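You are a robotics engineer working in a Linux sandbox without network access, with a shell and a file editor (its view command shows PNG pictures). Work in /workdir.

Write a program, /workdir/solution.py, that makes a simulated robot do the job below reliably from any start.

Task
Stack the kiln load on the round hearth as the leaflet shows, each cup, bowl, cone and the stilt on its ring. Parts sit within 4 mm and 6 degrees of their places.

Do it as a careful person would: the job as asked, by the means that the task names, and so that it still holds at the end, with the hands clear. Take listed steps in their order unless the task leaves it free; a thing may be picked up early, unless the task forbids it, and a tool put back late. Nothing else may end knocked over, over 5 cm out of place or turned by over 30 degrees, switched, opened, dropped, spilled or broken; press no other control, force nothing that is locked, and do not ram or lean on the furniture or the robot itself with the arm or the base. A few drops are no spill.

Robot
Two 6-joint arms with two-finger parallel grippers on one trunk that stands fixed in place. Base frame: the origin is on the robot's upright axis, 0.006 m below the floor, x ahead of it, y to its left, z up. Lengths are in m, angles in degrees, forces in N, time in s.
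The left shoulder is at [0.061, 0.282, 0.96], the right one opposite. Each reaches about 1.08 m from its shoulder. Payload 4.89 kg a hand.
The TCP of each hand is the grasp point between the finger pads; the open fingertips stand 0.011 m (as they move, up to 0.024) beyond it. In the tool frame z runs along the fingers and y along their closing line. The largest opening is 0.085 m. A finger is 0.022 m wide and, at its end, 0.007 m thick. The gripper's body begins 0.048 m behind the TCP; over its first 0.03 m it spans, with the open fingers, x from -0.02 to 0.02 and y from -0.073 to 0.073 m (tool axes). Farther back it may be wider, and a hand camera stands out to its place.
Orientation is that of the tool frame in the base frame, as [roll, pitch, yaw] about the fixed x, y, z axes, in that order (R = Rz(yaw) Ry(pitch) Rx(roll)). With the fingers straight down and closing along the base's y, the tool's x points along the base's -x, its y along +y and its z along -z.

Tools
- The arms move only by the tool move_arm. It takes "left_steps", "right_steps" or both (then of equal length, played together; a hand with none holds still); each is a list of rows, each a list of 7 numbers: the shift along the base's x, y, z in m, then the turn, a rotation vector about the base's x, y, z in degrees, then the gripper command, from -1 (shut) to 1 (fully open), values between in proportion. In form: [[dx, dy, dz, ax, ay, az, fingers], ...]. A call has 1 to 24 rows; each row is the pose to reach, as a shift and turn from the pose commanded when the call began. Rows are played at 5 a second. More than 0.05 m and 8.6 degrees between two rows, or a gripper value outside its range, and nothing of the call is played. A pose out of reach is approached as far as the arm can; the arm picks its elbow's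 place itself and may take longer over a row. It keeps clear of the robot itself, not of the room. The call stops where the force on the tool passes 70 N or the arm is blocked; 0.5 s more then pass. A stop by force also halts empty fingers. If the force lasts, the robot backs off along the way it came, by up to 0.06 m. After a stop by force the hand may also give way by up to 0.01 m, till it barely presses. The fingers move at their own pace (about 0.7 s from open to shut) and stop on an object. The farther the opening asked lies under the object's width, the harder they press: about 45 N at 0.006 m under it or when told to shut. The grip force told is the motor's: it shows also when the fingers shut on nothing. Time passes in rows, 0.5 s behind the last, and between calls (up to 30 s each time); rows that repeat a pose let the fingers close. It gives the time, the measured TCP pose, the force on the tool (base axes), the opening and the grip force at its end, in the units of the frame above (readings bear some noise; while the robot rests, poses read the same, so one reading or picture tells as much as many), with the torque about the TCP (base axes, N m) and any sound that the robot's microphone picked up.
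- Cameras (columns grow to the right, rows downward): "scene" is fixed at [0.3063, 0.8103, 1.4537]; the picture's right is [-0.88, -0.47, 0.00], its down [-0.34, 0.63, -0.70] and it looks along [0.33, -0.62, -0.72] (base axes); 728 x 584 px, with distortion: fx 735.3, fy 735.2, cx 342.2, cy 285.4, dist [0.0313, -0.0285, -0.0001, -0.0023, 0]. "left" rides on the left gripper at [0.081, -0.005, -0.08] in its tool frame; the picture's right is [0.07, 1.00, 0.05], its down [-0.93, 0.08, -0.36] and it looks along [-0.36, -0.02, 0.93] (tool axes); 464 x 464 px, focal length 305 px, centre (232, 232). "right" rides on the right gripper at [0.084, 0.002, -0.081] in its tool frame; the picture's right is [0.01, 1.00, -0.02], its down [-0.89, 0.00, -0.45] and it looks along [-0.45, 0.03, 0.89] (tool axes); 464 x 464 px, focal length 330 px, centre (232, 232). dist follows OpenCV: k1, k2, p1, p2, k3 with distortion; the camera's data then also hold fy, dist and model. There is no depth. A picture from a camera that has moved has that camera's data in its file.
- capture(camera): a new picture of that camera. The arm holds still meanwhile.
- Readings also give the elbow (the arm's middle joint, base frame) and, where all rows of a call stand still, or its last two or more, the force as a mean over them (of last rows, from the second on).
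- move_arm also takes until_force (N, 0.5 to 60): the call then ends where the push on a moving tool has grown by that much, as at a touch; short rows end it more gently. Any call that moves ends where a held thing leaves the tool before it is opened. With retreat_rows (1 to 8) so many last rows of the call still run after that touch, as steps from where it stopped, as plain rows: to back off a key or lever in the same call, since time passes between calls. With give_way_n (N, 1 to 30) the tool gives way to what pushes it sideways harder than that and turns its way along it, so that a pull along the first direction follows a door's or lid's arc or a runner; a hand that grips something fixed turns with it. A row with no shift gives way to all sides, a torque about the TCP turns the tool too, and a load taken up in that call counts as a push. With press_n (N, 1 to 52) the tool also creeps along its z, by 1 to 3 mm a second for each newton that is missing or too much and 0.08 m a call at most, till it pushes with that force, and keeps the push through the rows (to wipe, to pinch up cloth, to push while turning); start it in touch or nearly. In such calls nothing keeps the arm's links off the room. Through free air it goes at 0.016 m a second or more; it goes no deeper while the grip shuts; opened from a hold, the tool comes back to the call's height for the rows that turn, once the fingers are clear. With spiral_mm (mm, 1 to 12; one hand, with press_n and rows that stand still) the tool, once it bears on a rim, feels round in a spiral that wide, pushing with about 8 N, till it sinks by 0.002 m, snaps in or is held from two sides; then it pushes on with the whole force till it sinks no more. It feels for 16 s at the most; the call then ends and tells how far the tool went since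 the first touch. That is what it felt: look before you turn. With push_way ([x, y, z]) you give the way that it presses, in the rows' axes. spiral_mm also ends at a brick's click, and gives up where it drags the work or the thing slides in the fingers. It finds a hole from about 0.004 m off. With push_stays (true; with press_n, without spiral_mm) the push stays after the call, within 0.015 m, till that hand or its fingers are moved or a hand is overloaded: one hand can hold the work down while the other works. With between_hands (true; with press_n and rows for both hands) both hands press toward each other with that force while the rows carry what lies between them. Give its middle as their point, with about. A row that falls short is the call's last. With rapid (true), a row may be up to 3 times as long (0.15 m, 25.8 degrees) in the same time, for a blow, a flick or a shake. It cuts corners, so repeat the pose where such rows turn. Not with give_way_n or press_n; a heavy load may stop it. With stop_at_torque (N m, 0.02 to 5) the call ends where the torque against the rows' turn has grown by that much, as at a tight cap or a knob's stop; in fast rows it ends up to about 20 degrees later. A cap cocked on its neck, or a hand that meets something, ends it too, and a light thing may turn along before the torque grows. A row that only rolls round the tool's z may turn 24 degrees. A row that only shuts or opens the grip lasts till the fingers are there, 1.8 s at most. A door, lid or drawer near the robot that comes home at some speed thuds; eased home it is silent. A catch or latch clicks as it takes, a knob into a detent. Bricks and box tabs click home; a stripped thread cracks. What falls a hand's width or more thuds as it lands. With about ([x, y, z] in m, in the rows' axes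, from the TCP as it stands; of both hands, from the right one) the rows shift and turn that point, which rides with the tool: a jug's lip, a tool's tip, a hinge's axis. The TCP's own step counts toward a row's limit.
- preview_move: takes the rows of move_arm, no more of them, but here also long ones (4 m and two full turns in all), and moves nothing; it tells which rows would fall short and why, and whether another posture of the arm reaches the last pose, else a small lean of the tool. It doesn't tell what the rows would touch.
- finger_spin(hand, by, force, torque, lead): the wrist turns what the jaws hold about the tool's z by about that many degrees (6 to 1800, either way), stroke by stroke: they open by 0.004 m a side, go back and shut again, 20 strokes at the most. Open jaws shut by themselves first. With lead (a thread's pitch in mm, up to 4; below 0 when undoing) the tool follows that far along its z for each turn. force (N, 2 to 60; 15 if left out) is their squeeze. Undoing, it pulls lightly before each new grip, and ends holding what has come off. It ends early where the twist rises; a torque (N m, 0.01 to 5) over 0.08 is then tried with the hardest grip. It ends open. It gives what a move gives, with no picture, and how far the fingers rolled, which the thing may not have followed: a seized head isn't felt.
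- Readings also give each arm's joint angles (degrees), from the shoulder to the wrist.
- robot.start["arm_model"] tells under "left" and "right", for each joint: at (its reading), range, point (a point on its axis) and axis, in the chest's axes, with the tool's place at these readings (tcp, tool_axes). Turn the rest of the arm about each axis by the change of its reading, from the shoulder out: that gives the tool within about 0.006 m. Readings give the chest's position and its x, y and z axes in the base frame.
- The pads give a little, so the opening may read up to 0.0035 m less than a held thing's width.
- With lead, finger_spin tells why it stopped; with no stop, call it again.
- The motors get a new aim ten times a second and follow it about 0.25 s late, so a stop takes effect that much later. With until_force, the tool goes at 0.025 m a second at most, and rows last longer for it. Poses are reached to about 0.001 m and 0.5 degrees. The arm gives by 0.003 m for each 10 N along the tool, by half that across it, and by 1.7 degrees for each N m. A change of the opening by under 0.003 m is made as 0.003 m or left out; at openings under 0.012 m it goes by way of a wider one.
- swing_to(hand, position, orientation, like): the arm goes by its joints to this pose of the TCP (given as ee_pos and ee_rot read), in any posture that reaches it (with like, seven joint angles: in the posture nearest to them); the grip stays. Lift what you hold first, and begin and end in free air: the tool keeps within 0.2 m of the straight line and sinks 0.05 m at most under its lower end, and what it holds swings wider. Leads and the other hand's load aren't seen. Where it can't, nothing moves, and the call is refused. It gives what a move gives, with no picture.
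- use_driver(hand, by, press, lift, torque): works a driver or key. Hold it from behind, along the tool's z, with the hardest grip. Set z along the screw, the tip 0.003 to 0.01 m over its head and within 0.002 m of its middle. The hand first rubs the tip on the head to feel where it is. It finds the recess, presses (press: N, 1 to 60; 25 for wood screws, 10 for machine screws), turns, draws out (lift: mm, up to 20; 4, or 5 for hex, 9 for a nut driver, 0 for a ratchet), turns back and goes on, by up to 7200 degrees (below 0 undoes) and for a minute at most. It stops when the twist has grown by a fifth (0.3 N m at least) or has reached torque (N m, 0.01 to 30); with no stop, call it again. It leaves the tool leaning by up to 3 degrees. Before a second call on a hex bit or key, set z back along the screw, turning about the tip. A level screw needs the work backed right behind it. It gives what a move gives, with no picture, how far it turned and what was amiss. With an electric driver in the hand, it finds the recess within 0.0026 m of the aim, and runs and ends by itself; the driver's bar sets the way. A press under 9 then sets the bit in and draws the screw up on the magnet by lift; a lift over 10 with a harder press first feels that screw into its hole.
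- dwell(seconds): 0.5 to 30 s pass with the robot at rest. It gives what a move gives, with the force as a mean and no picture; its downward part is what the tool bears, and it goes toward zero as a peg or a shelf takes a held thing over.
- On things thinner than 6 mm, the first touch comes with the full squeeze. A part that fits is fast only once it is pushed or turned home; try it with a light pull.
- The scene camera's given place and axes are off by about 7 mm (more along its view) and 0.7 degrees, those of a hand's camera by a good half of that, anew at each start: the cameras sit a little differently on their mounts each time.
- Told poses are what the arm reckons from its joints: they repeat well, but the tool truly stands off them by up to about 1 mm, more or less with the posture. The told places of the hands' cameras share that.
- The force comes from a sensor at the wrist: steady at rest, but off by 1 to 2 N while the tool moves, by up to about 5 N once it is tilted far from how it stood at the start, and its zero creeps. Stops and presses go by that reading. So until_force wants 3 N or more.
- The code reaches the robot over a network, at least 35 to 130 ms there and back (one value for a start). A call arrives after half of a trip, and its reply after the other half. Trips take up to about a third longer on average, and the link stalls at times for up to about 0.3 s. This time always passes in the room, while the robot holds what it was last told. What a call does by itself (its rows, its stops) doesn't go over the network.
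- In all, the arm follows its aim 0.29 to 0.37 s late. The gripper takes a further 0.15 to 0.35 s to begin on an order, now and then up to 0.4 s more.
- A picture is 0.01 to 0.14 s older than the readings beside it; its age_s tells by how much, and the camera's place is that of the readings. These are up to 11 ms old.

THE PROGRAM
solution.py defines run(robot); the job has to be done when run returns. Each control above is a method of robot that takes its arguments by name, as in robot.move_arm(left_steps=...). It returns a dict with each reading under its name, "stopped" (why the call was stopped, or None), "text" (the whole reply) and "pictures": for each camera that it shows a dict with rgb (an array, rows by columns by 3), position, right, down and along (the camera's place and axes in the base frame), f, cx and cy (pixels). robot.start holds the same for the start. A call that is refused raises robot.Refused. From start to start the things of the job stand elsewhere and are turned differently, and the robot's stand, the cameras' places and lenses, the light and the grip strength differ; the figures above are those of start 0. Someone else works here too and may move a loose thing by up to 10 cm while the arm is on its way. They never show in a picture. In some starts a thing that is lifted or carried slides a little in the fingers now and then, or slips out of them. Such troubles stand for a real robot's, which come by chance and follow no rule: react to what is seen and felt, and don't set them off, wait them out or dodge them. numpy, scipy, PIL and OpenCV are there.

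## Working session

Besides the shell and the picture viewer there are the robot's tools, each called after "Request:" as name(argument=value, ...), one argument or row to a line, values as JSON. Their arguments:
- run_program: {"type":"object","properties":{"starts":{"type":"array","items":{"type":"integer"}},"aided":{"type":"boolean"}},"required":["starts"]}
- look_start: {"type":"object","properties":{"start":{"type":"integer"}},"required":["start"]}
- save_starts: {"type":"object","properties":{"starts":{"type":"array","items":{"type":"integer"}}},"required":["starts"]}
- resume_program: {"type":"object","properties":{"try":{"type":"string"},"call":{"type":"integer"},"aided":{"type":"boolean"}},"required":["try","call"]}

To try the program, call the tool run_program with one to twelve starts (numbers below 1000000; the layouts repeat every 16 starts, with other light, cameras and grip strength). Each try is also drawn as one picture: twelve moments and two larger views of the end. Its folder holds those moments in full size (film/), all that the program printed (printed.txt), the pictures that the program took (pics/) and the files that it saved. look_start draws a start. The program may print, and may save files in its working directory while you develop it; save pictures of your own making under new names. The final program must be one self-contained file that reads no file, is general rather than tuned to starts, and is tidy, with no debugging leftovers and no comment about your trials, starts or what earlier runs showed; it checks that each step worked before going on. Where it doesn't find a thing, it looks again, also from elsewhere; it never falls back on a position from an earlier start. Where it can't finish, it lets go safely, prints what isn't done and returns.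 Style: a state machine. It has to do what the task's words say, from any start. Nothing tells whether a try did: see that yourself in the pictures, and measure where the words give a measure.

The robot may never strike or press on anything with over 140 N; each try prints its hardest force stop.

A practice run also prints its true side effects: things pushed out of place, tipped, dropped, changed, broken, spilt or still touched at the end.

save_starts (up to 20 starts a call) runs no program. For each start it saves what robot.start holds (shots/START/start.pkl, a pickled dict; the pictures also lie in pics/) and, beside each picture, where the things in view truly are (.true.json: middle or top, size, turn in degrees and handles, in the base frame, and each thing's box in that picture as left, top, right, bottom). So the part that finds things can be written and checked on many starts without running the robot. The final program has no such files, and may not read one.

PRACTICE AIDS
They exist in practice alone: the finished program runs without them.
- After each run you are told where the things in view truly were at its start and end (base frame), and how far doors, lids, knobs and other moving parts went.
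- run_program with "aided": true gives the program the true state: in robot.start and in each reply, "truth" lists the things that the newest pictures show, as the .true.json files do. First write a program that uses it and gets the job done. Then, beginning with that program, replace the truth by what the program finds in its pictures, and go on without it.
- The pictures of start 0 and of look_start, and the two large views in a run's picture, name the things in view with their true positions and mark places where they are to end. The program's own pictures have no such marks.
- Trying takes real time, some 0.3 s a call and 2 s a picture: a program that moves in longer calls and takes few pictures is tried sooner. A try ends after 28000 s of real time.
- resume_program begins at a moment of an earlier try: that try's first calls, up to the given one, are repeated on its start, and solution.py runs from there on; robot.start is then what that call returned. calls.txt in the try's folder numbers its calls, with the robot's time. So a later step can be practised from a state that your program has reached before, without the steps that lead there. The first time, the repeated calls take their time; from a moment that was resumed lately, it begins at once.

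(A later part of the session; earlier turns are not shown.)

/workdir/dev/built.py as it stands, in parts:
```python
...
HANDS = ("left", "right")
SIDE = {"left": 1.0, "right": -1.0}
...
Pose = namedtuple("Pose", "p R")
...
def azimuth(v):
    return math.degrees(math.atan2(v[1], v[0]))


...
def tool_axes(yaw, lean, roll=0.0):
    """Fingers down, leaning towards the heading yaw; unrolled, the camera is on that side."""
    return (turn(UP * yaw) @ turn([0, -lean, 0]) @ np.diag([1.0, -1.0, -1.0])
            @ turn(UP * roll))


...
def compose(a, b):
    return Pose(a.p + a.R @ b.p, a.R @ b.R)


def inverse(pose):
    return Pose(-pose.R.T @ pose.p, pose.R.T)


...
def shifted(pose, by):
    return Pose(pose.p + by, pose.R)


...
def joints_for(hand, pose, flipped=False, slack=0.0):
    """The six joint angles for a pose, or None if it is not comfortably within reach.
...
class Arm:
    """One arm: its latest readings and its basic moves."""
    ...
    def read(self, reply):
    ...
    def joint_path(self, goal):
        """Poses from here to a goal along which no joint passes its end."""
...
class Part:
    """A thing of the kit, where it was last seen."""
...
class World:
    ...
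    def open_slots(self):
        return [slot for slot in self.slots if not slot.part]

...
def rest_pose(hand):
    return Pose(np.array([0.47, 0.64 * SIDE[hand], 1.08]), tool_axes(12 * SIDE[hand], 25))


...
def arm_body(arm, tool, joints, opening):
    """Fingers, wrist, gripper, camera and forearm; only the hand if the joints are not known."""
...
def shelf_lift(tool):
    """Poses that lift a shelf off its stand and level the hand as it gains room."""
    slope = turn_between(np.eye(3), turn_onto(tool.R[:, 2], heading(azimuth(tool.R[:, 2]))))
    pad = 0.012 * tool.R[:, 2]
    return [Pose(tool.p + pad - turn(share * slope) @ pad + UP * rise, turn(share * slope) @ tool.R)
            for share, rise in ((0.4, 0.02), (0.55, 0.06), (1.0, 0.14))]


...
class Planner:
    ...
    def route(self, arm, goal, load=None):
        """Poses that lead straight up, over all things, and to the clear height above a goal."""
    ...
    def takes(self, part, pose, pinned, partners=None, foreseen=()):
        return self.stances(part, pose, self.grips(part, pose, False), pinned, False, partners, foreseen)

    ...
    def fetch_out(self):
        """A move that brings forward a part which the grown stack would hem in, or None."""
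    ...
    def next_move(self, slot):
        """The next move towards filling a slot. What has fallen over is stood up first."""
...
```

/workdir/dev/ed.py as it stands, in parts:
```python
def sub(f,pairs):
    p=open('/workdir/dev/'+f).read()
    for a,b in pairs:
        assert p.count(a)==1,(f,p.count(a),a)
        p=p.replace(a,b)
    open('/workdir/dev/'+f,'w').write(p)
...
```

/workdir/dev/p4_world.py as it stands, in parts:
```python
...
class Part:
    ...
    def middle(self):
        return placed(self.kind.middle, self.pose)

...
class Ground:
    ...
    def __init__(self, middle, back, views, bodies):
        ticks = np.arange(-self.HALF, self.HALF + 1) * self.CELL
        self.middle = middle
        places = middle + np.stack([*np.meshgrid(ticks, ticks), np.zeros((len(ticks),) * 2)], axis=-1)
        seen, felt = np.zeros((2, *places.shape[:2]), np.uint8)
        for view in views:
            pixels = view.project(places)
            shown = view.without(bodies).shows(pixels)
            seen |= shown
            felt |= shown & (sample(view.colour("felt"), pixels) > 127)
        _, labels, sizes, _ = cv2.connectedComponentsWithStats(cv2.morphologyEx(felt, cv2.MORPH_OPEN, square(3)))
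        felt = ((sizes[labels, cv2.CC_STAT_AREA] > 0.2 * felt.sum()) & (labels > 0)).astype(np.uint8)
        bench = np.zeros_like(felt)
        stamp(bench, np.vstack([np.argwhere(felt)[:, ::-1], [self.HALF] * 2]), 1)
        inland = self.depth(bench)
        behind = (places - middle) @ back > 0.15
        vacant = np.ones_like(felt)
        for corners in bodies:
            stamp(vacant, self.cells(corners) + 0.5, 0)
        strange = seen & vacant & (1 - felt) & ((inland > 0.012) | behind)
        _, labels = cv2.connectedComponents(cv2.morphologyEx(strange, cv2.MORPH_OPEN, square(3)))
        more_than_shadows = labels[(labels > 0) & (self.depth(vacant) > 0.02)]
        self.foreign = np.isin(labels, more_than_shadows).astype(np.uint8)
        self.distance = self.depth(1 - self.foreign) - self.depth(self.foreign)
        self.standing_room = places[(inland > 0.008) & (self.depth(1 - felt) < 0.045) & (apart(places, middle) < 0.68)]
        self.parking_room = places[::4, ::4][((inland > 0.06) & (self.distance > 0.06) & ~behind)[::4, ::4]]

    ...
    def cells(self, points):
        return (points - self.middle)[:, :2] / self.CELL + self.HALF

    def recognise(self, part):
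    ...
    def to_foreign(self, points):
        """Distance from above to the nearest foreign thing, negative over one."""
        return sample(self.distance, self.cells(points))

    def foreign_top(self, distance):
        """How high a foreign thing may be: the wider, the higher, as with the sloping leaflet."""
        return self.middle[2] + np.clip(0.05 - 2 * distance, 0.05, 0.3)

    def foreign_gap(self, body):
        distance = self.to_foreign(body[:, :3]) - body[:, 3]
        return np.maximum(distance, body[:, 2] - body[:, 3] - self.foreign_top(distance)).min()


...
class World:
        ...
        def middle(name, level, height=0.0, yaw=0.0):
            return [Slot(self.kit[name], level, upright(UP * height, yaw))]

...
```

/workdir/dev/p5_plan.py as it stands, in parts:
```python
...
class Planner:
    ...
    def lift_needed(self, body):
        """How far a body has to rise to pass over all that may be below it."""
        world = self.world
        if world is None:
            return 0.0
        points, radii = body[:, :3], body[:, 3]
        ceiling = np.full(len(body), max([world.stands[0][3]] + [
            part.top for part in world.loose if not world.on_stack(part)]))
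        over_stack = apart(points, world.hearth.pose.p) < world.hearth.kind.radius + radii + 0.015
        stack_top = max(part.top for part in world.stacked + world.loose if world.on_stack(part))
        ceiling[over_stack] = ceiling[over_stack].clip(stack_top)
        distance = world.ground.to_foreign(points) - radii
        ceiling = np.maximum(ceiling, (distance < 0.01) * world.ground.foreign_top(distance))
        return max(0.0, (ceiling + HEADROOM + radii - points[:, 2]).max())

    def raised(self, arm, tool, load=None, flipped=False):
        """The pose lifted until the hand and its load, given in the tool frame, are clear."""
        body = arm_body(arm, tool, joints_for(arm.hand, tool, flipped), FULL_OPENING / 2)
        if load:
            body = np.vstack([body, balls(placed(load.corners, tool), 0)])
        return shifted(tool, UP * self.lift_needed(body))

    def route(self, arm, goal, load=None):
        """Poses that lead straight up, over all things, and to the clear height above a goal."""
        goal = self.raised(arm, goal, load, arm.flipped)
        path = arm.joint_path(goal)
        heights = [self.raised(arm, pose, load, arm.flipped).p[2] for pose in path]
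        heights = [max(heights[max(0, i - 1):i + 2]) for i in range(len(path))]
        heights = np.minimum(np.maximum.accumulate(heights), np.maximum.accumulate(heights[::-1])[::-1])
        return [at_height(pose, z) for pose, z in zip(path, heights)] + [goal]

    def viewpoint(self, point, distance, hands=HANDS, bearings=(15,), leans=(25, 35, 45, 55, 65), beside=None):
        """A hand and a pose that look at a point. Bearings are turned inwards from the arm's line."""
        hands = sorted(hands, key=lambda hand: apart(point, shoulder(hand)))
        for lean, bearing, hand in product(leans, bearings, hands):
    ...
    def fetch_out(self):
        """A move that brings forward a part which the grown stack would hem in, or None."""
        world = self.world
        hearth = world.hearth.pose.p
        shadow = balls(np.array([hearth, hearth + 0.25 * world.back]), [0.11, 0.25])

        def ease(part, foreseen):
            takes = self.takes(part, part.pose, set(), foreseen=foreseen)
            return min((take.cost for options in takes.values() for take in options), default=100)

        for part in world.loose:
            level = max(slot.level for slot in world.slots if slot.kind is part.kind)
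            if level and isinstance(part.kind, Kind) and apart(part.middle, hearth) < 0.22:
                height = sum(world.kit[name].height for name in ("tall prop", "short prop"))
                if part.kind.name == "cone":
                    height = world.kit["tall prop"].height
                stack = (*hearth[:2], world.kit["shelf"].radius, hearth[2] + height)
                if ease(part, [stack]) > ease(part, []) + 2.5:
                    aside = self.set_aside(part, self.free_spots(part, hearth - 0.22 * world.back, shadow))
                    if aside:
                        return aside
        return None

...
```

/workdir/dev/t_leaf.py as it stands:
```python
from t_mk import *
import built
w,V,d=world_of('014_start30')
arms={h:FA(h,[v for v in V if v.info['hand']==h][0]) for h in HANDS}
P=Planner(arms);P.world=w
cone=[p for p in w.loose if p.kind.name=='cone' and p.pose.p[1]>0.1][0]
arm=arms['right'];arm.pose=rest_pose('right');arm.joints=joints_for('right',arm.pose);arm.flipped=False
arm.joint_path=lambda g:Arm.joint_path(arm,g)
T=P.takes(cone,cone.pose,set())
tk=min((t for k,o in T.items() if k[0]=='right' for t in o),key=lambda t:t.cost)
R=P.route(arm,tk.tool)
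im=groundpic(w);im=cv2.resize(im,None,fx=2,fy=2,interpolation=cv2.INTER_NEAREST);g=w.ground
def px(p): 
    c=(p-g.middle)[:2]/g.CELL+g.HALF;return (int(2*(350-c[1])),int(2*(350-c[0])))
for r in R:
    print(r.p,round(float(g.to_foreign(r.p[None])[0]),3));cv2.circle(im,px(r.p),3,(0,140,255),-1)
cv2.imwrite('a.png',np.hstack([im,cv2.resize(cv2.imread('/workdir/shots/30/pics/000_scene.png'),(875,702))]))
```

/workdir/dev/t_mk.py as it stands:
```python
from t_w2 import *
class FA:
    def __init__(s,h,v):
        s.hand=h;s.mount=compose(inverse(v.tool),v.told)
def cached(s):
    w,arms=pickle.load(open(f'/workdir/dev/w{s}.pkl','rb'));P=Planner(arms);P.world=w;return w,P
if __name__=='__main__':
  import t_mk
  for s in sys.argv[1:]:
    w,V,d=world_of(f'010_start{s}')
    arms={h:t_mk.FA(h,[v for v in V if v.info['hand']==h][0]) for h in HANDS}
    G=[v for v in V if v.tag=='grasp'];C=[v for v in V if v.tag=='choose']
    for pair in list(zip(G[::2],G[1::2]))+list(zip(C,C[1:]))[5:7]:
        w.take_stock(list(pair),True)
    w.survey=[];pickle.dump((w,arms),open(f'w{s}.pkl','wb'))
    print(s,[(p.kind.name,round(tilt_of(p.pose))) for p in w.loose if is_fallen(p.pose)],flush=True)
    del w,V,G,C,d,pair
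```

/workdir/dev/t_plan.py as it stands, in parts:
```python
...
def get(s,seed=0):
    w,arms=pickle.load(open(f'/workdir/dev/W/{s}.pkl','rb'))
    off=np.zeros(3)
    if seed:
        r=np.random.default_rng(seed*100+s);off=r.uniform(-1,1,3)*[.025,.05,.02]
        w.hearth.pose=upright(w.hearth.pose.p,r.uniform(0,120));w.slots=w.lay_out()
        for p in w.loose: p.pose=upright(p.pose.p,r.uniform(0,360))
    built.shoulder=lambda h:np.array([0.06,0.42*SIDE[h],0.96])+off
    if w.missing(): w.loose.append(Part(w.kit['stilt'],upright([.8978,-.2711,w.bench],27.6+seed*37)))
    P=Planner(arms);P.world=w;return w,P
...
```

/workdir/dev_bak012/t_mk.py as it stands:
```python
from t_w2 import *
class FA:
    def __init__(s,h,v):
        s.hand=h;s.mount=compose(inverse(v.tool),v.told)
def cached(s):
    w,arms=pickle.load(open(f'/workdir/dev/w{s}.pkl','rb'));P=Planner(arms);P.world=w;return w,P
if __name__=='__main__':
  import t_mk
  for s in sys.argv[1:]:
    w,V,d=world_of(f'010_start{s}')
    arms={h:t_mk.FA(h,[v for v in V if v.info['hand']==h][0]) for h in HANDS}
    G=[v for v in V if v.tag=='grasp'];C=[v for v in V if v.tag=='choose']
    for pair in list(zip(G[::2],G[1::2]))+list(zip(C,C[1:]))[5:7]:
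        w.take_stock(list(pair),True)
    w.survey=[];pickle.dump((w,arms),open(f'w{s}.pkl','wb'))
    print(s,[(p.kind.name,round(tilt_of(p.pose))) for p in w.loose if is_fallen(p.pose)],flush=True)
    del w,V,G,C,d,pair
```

View /workdir/dev/a.png

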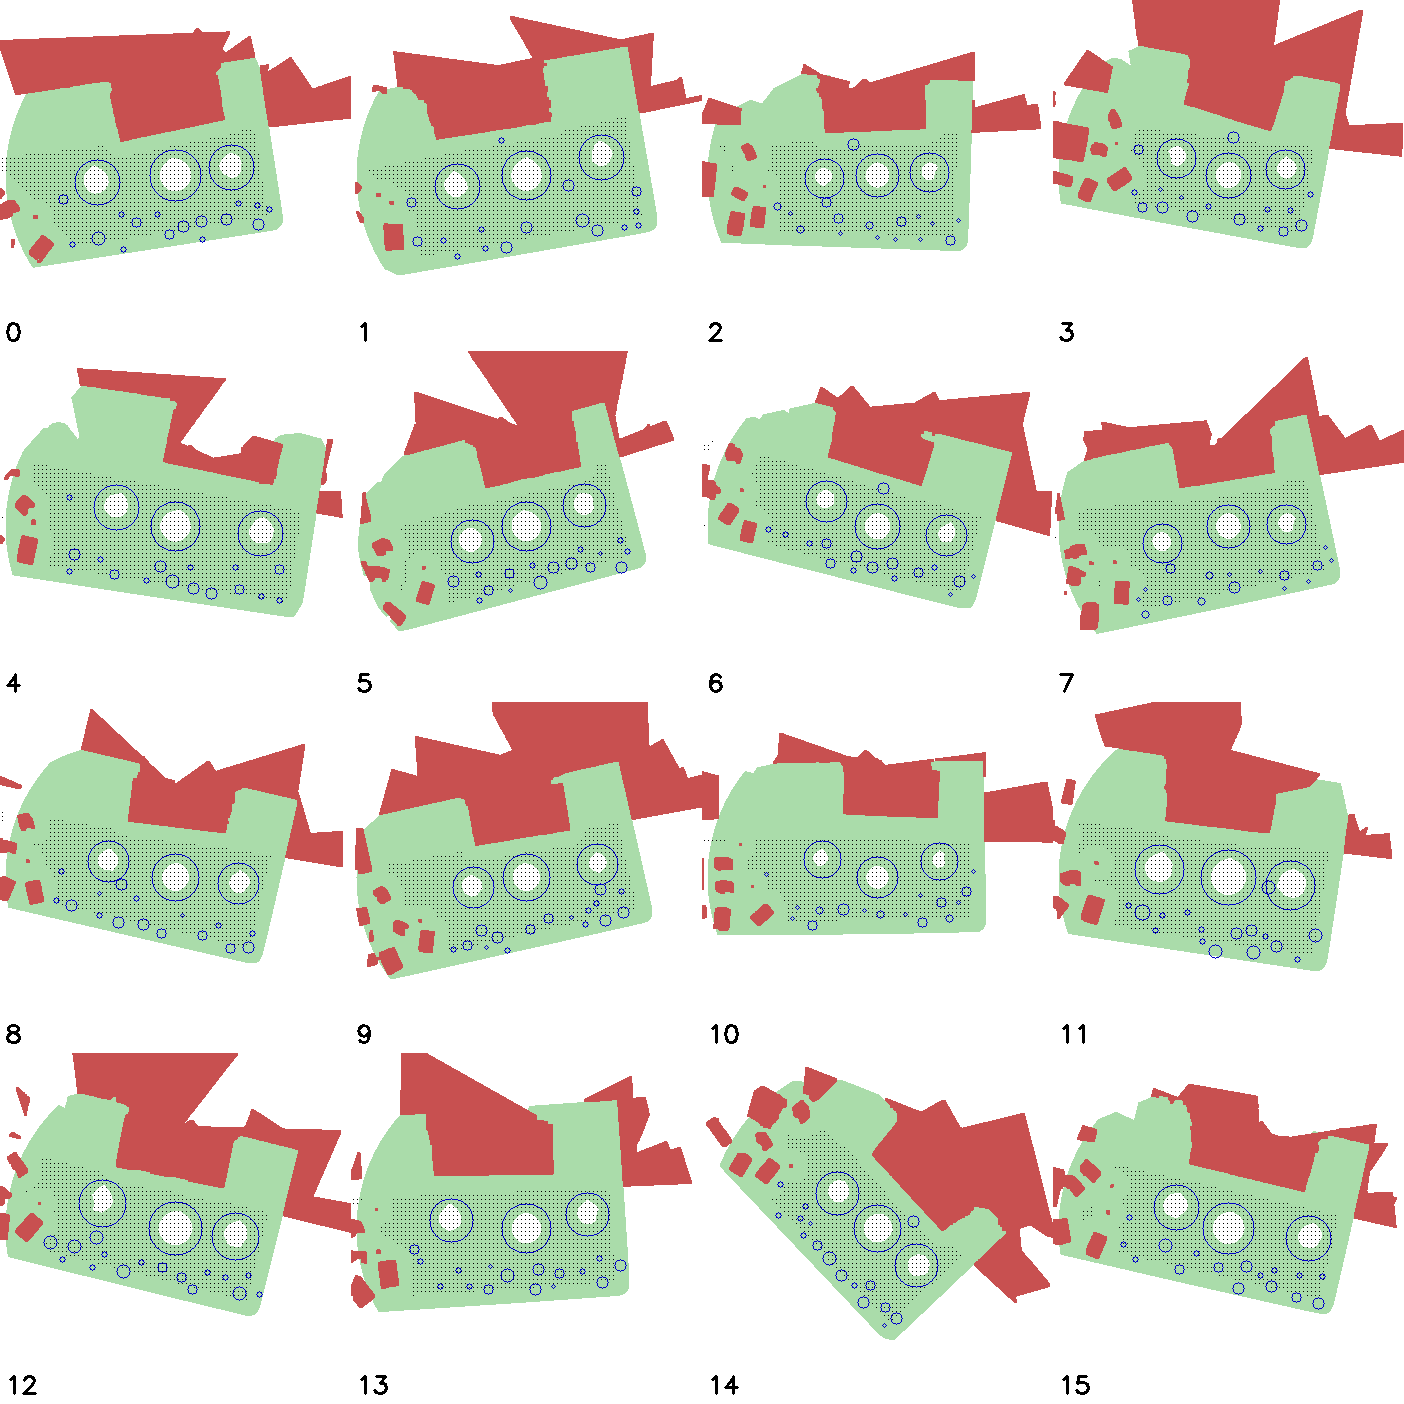

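```bash
cd /workdir/dev; cat ed.py; grep -n "foreign_top\|\.cells(" p*.py; python3 - <<'E'
from ed import *
sub('p4_world.py','''        self.middle = middle
        places =''','''        self.middle, self.back = middle, back
        places =''')
sub('p4_world.py','''        behind = (places - middle) @ back > 0.15
''','''        behind = self.rearward(places) > 0
''')
sub('p4_world.py','''        return (points - self.middle)[:, :2] / self.CELL + self.HALF
''','''        return (points - self.middle)[..., :2] / self.CELL + self.HALF

    def rearward(self, points):
        """How far points lie in the rear of the bench, where the leaflet stands."""
        return (points - self.middle) @ self.back - 0.15
''')
sub('p4_world.py','''    def foreign_top(self, distance):
        """How high a foreign thing may be: the wider, the higher, as with the sloping leaflet."""
        return self.middle[2] + np.clip(0.05 - 2 * distance, 0.05, 0.3)

    def foreign_gap(self, body):
        distance = self.to_foreign(body[:, :3]) - body[:, 3]
        return np.maximum(distance, body[:, 2] - body[:, 3] - self.foreign_top(distance)).min()
''','''    def foreign_below(self, body):
        """For each ball, its distance from above to a foreign thing, and how high that may be there.

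        The wider a thing, the higher; in the rear it may slope up from its front, as the leaflet does.
        """
        points, radii, step = body[:, :3], body[:, 3], 0.01
        distances = self.to_foreign(points[:, None] - np.outer(step * np.arange(16), self.back)) - radii[:, None]
        from_front = step * ((distances < step).cumprod(axis=1).sum(axis=1) - 2)
        inside = np.maximum(np.minimum(from_front, self.rearward(points) + radii), -distances[:, 0])
        return distances[:, 0], self.middle[2] + 0.05 + 2 * inside.clip(0, 0.14)

    def foreign_gap(self, body):
        distances, tops = self.foreign_below(body)
        return np.maximum(distances, body[:, 2] - body[:, 3] - tops).min()
''')
sub('p5_plan.py','''        distance = world.ground.to_foreign(points) - radii
        ceiling = np.maximum(ceiling, (distance < 0.01) * world.ground.foreign_top(distance))
''','''        distances, tops = world.ground.foreign_below(body)
        ceiling = np.maximum(ceiling, (distances < 0.01) * tops)
''')
sub('p5_plan.py','''        """Poses that lead straight up, over all things, and to the clear height above a goal."""
        goal = self.raised(arm, goal, load, arm.flipped)
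        path = arm.joint_path(goal)
''','''        """Poses that lead straight up, over all things, and to the clear height above a goal.

        Where the arm's own arc would bulge into the rear of the bench, it is flattened.
        """
        goal = self.raised(arm, goal, load, arm.flipped)
        path = arm.joint_path(goal)
        if self.world:
            rearward = self.world.ground.rearward(np.array([pose.p for pose in path]))
            bulges = (rearward - np.linspace(rearward[0], rearward[-1], len(path)).clip(-0.05)).clip(0)
            path = [shifted(pose, -bulge * self.world.back) for pose, bulge in zip(path, bulges)]
''')
E
python3 - <<'E'
s=open('/workdir/dev/t_plan.py').read()
s=s.replace("    off=np.zeros(3)\n","    off=np.zeros(3);w.ground.back=w.back\n")
open('/workdir/dev/t_plan.py','w').write(s)
E
sed -i 's/print(r.p,round/print(r.p,joints_for("right",r),round/' t_leaf.py; OMP_NUM_THREADS=1 python3 t_leaf.py
```

```text
def sub(f,pairs):
    p=open('/workdir/dev/'+f).read()
    for a,b in pairs:
        assert p.count(a)==1,(f,p.count(a),a)
        p=p.replace(a,b)
    open('/workdir/dev/'+f,'w').write(p)
def cut(f,a,b,new):
    p=open('/workdir/dev/'+f).read()
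    i=p.index(a);j=p.index(b,i) if b else len(p)
    open('/workdir/dev/'+f,'w').write(p[:i]+new+p[j:])
p4_world.py:91:            stamp(vacant, self.cells(corners) + 0.5, 0)
p4_world.py:109:            stamp(self.foreign, self.cells(part.middle + polygon(part.kind.radius + 0.015, 0)) + 0.5, 0)
p4_world.py:114:        return sample(self.distance, self.cells(points))
p4_world.py:116:    def foreign_top(self, distance):
p4_world.py:122:        return np.maximum(distance, body[:, 2] - body[:, 3] - self.foreign_top(distance)).min()
p5_plan.py:184:        ceiling = np.maximum(ceiling, (distance < 0.01) * world.ground.foreign_top(distance))
[ 0.47 -0.64  1.08] [-54.0084 -17.9779 122.4045 123.5372  73.5707 140.7758] 0.034
[ 0.4928 -0.6352  1.08  ] [-51.48   -14.9406 120.3264 124.2755  73.0348 139.839 ] 0.027
[ 0.5162 -0.629   1.0728] [-48.9516 -11.6232 118.964  126.0096  72.4989 138.9022] 0.004
[ 0.5399 -0.6213  1.0656] [-46.4232  -8.3153 117.4182 127.5509  71.9631 137.9654] -0.023
[ 0.5639 -0.612   1.0584] [-43.8948  -5.0304 115.6967 128.8934  71.4272 137.0286] -0.048
[ 0.5882 -0.601   1.0512] [-41.3665  -1.7788 113.8078 130.0352  70.8913 136.0917] -0.062
[ 0.6124 -0.5883  1.044 ] [-38.8381   1.4314 111.7608 130.9775  70.3555 135.1549] -0.061
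[ 0.6365 -0.5737  1.0368] [-36.3097   4.5949 109.5652 131.7245  69.8196 134.2181] -0.07
[ 0.6603 -0.5574  1.0296] [-33.7813   7.7083 107.2307 132.2825  69.2837 133.2813] -0.054
[ 0.6838 -0.5392  1.0224] [-31.2529  10.7699 104.767  132.6594  68.7479 132.3445] -0.025
[ 0.7066 -0.5191  1.0152] [-28.7245  13.7792 102.1834 132.8643  68.212  131.4077] 0.008
[ 0.7287 -0.4972  1.008 ] [-26.1962  16.737   99.4891 132.9069  67.6761 130.4709] 0.039
[ 0.7499 -0.4734  1.0008] [-23.6678  19.6447  96.6927 132.7973  67.1403 129.5341] 0.071
[ 0.7699 -0.4478  0.9936] [-21.1394  22.5042  93.8026 132.5458  66.6044 128.5972] 0.068
[ 0.7888 -0.4204  0.9864] [-18.611   25.3179  90.8266 132.1626  66.0685 127.6604] 0.042
[ 0.8062 -0.3914  0.9796] [-16.0826  28.0671  87.7468 131.6111  65.5327 126.7236] 0.009
[ 0.822  -0.3606  0.9796] [-13.5542  30.3852  84.1232 130.0848  64.9968 125.7868] -0.024
[ 0.8361 -0.3284  0.9796] [-11.0259  32.6879  80.4466 128.49    64.461  124.85  ] -0.056
[ 0.8483 -0.2947  0.9796] [ -8.4975  34.9777  76.7184 126.8306  63.9251 123.9132] -0.048
[ 0.8585 -0.2598  0.9796] [ -5.9691  37.257   72.939  125.1097  63.3892 122.9764] -0.028
[ 0.8665 -0.2236  0.9638] [ -3.4407  40.2897  70.2362 125.2187  62.8534 122.0396] -0.008
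[ 0.8723 -0.1865  0.9361] [ -0.9123  43.9348  68.1669 126.5737  62.3175 121.1027] 0.017
[ 0.8756 -0.1485  0.9289] [  1.6161  46.4662  64.7429 125.4602  61.7816 120.1659] 0.044
[ 0.8765 -0.1098  0.9217] [  4.1445  48.9704  61.2897 124.2903  61.2458 119.2291] 0.071
[ 0.8748 -0.0706  0.9145] [  6.6728  51.4482  57.8134 123.071   60.7099 118.2923] 0.099
[ 0.8705 -0.031   0.9073] [  9.2012  53.9     54.3206 121.8089  60.174  117.3555] 0.133
[0.8635 0.0086 0.9001] [ 11.7296  56.3255  50.8183 120.5112  59.6382 116.4187] 0.166
[0.8537 0.0482 0.8929] [ 14.258   58.7238  47.3148 119.1852  59.1023 115.4819] 0.2
[0.8412 0.0875 0.8857] [ 16.7864  61.0931  43.8198 117.8386  58.5664 114.545 ] 0.238
[0.826  0.1262 0.8785] [ 19.3148  63.4303  40.3453 116.4804  58.0306 113.6082] 0.241
[0.808  0.1643 0.8713] [ 21.8431  65.7306  36.9065 115.121   57.4947 112.6714] 0.232
[0.7873 0.2015 0.8641] [ 24.3715  67.9867  33.5236 113.7734  56.9589 111.7346] 0.238
[0.7873 0.2015 0.8569] [ 24.3715  68.3463  33.8693 114.4786  56.9589 111.7346] 0.238Traceback (most recent call last):
  File "<stdin>", line 2, in <module>
TypeError: sub() takes 2 positional arguments but 3 were given
```

```bash
cd /workdir/dev; python3 - <<'E'
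from ed import *
sub('p4_world.py',[('''        self.middle = middle
        places =''','''        self.middle, self.back = middle, back
        places ='''),
('''        behind = (places - middle) @ back > 0.15
''','''        behind = self.rearward(places) > 0
'''),
('''        return (points - self.middle)[:, :2] / self.CELL + self.HALF
''','''        return (points - self.middle)[..., :2] / self.CELL + self.HALF

    def rearward(self, points):
        """How far points lie in the rear of the bench, where the leaflet stands."""
        return (points - self.middle) @ self.back - 0.15
'''),
('''    def foreign_top(self, distance):
        """How high a foreign thing may be: the wider, the higher, as with the sloping leaflet."""
        return self.middle[2] + np.clip(0.05 - 2 * distance, 0.05, 0.3)

    def foreign_gap(self, body):
        distance = self.to_foreign(body[:, :3]) - body[:, 3]
        return np.maximum(distance, body[:, 2] - body[:, 3] - self.foreign_top(distance)).min()
''','''    def foreign_below(self, body):
        """For each ball, its distance from above to a foreign thing, and how high that may be there.

        The wider a thing, the higher; in the rear it may slope up from its front, as the leaflet does.
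        """
        points, radii, step = body[:, :3], body[:, 3], 0.01
        distances = self.to_foreign(points[:, None] - np.outer(step * np.arange(16), self.back)) - radii[:, None]
        from_front = step * ((distances < step).cumprod(axis=1).sum(axis=1) - 2)
        inside = np.maximum(np.minimum(from_front, self.rearward(points) + radii), -distances[:, 0])
        return distances[:, 0], self.middle[2] + 0.05 + 2 * inside.clip(0, 0.14)

    def foreign_gap(self, body):
        distances, tops = self.foreign_below(body)
        return np.maximum(distances, body[:, 2] - body[:, 3] - tops).min()
''')])
sub('p5_plan.py',[('''        distance = world.ground.to_foreign(points) - radii
        ceiling = np.maximum(ceiling, (distance < 0.01) * world.ground.foreign_top(distance))
''','''        distances, tops = world.ground.foreign_below(body)
        ceiling = np.maximum(ceiling, (distances < 0.01) * tops)
'''),
('''        """Poses that lead straight up, over all things, and to the clear height above a goal."""
        goal = self.raised(arm, goal, load, arm.flipped)
        path = arm.joint_path(goal)
''','''        """Poses that lead straight up, over all things, and to the clear height above a goal.

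        Where the arm's own arc would bulge into the rear of the bench, it is flattened.
        """
        goal = self.raised(arm, goal, load, arm.flipped)
        path = arm.joint_path(goal)
        if self.world:
            rearward = self.world.ground.rearward(np.array([pose.p for pose in path]))
            bulges = (rearward - np.linspace(rearward[0], rearward[-1], len(path)).clip(-0.05)).clip(0)
            path = [shifted(pose, -bulge * self.world.back) for pose, bulge in zip(path, bulges)]
''')])
E
OMP_NUM_THREADS=1 python3 t_leaf.py | awk 'NR%3==1'
```

```text
[ 0.47 -0.64  1.08] [-54.0084 -17.9779 122.4045 123.5372  73.5707 140.7758] 0.034
[ 0.4873 -0.5733  1.0656] [-47.2973 -19.3759 125.4039 124.2035  71.6884 137.092 ] 0.013
[ 0.5128 -0.4975  1.044 ] [-37.4214 -17.4706 127.7229 128.5127  70.7938 136.5834] 0.044
[ 0.5646 -0.4306  1.0224] [-26.5356  -8.5041 124.9522 135.2516  70.2036 137.1361] 0.05
[ 0.6273 -0.3618  1.0008] [-16.8047   2.983  118.1077 140.1695  69.2376 136.5739] 0.086
[ 0.6938 -0.2889  0.9792] [ -8.7249  14.9539 107.7346 141.5256  67.7263 134.376 ] 0.071
[ 0.761  -0.2151  0.9576] [ -2.3729  27.0033  94.0023 138.9065  65.6684 130.4031] 0.072
[ 0.8258 -0.1441  0.9361] [  2.4381  39.2771  76.9485 132.3617  63.2021 124.7376] 0.079
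[ 0.8748 -0.0706  0.9145] [  6.6728  51.4482  57.8134 123.071   60.7099 118.2923] 0.099
[0.8537 0.0482 0.8929] [ 14.258   58.7238  47.3148 119.1852  59.1023 115.4819] 0.2
[0.808  0.1643 0.8713] [ 21.8431  65.7306  36.9065 115.121   57.4947 112.6714] 0.232
```

```bash
cd /workdir/dev; cat > t_route.py <<'E'
from t_plan import *
def setarm(arm,pose,fl=False):
    arm.pose=pose;arm.flipped=fl;arm.joints=built.joints_for(arm.hand,pose,fl,slack=3.5)
    arm.joint_path=lambda g:Arm.joint_path(arm,g)
def bad(arm,R): return sum(built.joints_for(arm.hand,r,arm.flipped,slack=4) is None for r in R)
for seed in eval(sys.argv[1]):
  for s in ([int(a) for a in sys.argv[2:]] or range(16)):
    w,P=get(s,seed);out=[];t0=time.time();far=-1
    for n in range(40):
        if not w.open_slots: break
        sl=w.open_slots[0];m=(P.fetch_out() if not w.uncovered else None) or P.next_move(sl)
        if m is None: out.append('FAIL '+str(sl));break
        arm=P.arms[m.hand];fl=m.part.kind.name=='shelf';sd=SIDE[m.hand]
        home=Pose(np.array([0.66,0.44*sd,max(1.05,w.bench+0.36)]),tool_axes(15*sd,65,90*sd)) if fl else rest_pose(m.hand)
        load=Part(m.part.kind,compose(inverse(m.put.tool),m.goal))
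        for tag,a,b,l in (('in',home,m.take.tool,None),('carry',shelf_lift(m.take.tool)[-1] if fl else m.take.tool,m.put.tool,load),('out',m.put.tool,home,None)):
            setarm(arm,a,fl)
            if tag=='carry': w.loose.remove(m.part)
            if tag=='out': m.part.pose=m.goal;w.loose.append(m.part)
            try:
                R=P.route(arm,b,l);far=max(far,max(w.ground.rearward(r.p) for r in R))
                if bad(arm,R): out.append('%s-%s:%d'%(m.part.kind.name,tag,bad(arm,R)))
            except Setback: out.append('%s-%s:REACH'%(m.part.kind.name,tag))
        if not m.slot or m.cost>3: out.append('%s%s/%.1f'%('' if m.slot else 'P-',m.part.kind.name[:4],m.cost))
        if m.slot: w.loose.remove(m.part);sl.part=m.part
    print(seed,s,'%.0fs far %.2f'%(time.time()-t0,far),' '.join(out),flush=True)
E
cat > t_surv.py <<'E'
from t_plan import *
import re
for name in sys.argv[1:]:
    d=pickle.load(open(f'/workdir/runs/{name}/data.pkl','rb'));s=int(name.split('start')[1])%16
    w,P=get(s);off=w.hearth.pose.p-d['world']['hearth'][0];P.world=None
    last={h:rest_pose(h) for h in HANDS};o=[];prev=None
    S=[(p['hand'],shifted(Pose(*p['tool']),off)) for p in d['shots'] if p['tag'] in('find_discs','survey')]
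    Q=[]
    for h,t in S:
        if prev and prev!=h: Q.append((prev,rest_pose(prev)))
        Q.append((h,t));prev=h
    far=-1
    for h,t in Q:
        arm=P.arms[h];arm.pose=last[h];arm.flipped=False;arm.joints=joints_for(h,arm.pose,slack=4);arm.joint_path=lambda g:Arm.joint_path(arm,g)
        B=[arm_body(arm,r,joints_for(h,r),.085) for r in P.route(arm,t)];last[h]=t
        o.append(min(w.ground.foreign_gap(b) for b in B));far=max(far,max((w.ground.rearward(b[:,:3])+b[:,3]).max() for b in B))
    print(name,'far %.2f'%(far+.15),' '.join('%s%d:%d'%(Q[i][0][0],i,x*1e3) for i,x in enumerate(o) if x<0.04),flush=True)
E
export OMP_NUM_THREADS=1; python3 t_route.py "[0]" > /tmp/r1 2>&1 &
python3 t_surv.py 012_start{8,9,10,11,12,13,14,15,16,17,18,19} 013_start{20,21,22,23} 014_start30; wait; cat /tmp/r1
```

```text
012_start8 far 0.10 
012_start9 far 0.10 
012_start10 far 0.14 
012_start11 far 0.08 
012_start12 far 0.12 
012_start13 far 0.12 
012_start14 far 0.31 
012_start15 far 0.12 
012_start16 far 0.09 
012_start17 far 0.09 
012_start18 far 0.09 
012_start19 far 0.12 
013_start20 far 0.12 
013_start21 far 0.10 
013_start22 far 0.13 
013_start23 far 0.05 
014_start30 far 0.29 
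0 0 30s far -0.07 shel/4.3
0 1 28s far -0.00 
0 2 30s far -0.03 P-pot/3.6 P-pot/0.1 shel/3.6
0 3 34s far 0.00 P-pot/0.2
0 4 23s far -0.08 
0 5 18s far -0.06 
0 6 43s far -0.00 P-pot/0.4 P-bowl/0.5
0 7 21s far -0.09 shel/5.8 shel/6.5
0 8 25s far -0.08 
0 9 21s far -0.07 P-shor/0.0
0 10 27s far -0.08 P-pot/0.0
0 11 20s far -0.07 shel/3.1 P-stil/3.4
0 12 19s far -0.08 
0 13 27s far -0.07 
0 14 30s far 0.02 shel/5.1 stil/5.5
0 15 29s far -0.08 P-pot/0.0
```

```bash
cd /workdir/dev; grep " 14 " /tmp/r2; export OMP_NUM_THREADS=1; python3 t_route.py "[8,9,10]" 14 3 > /tmp/r1 & python3 - <<'E'
from t_plan import *
w,P=get(14)
p=[p for p in w.loose if p.kind.name=='stilt'][0];h=w.hearth.pose.p
print(p.pose.p,w.ground.rearward(p.pose.p),w.ground.to_foreign(p.pose.p[None]))
st=(*h[:2],w.kit['shelf'].radius,h[2]+sum(w.kit[n].height for n in('tall prop','short prop')))
for f in ([],[st]):
    T=P.takes(p,p.pose,set(),foreseen=f)
    for c,k,t in sorted(((t.cost,k,t) for k,o in T.items() for t in o),key=lambda x:x[0])[:4]: print(len(f),round(c,2),k,round(azimuth(t.tool.R[:,0])),round(w.ground.foreign_gap(t.body),3))
E
wait; cat /tmp/r1
```

```text
8 14 40s shel:r68/2.2 shel:l68/1.1 stil:r25/10.4
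9 14 27s PARK-stil:r25/0.1 shel:l68/2.9 shel:l68/0.9
10 14 24s shel:l62/2.7 shel:l68/0.9
[ 0.7963 -0.2058  0.7332] -0.030226536005472968 [0.0547]
0 0.5 ('left', ((45, np.float64(0.004543215160004406), 0.011), 0)) -102 0.019
0 0.55 ('right', ((25, np.float64(0.004543215160004406), 0.011), 0)) -102 0.011
0 0.57 ('right', ((0, np.float64(0.004543215160004406), 0.011), 0)) 138 0.037
0 0.77 ('right', ((25, np.float64(0.004543215160004406), 0.011), 0)) 18 0.011
1 3.0 ('right', ((45, np.float64(0.004543215160004406), 0.011), 0)) 18 0.015
1 4.4 ('right', ((45, np.float64(0.004543215160004406), 0.004), 0)) 18 0.017
8 14 30s far 0.03 stil/10.4
8 3 36s far 0.00 P-pot/0.2 P-pot/0.0 shel/3.8
9 14 32s far 0.02 P-stil/0.1
9 3 32s far -0.00 P-pot/0.4
10 14 33s far 0.02 
10 3 34s far -0.00 P-pot/0.3 shel/3.1
```

```bash
cd /workdir/dev; sed -i 's/ease(part, \[\]) + 2.5:/ease(part, []) + 1.5:/' p5_plan.py; export OMP_NUM_THREADS=1; python3 t_route.py "[0]" 1 2 3 6 10 11 14 15 > /tmp/r1 & python3 t_route.py "[0]" 0 4 5 7 8 9 12 13; python3 t_route.py "[8,10]" 14; wait; cat /tmp/r1
```

```text
0 0 31s far -0.07 shel/4.3
0 4 23s far -0.08 
0 5 18s far -0.06 
0 7 22s far -0.09 shel/5.8 shel/6.5
0 8 27s far -0.08 
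0 9 22s far -0.07 P-shor/0.0
0 12 21s far -0.08 
0 13 29s far -0.07 
8 14 33s far 0.03 P-stil/0.1
10 14 32s far 0.02 
0 1 27s far -0.00 
0 2 30s far -0.03 P-pot/3.6 P-pot/0.1 shel/3.6
0 3 34s far 0.00 P-pot/0.2
0 6 43s far -0.00 P-pot/0.4 P-bowl/0.5
0 10 29s far -0.08 P-pot/0.0
0 11 22s far -0.07 shel/3.1 P-stil/3.4
0 14 33s far 0.02 P-stil/0.6 shel/5.1
0 15 32s far -0.08 P-pot/0.0
```

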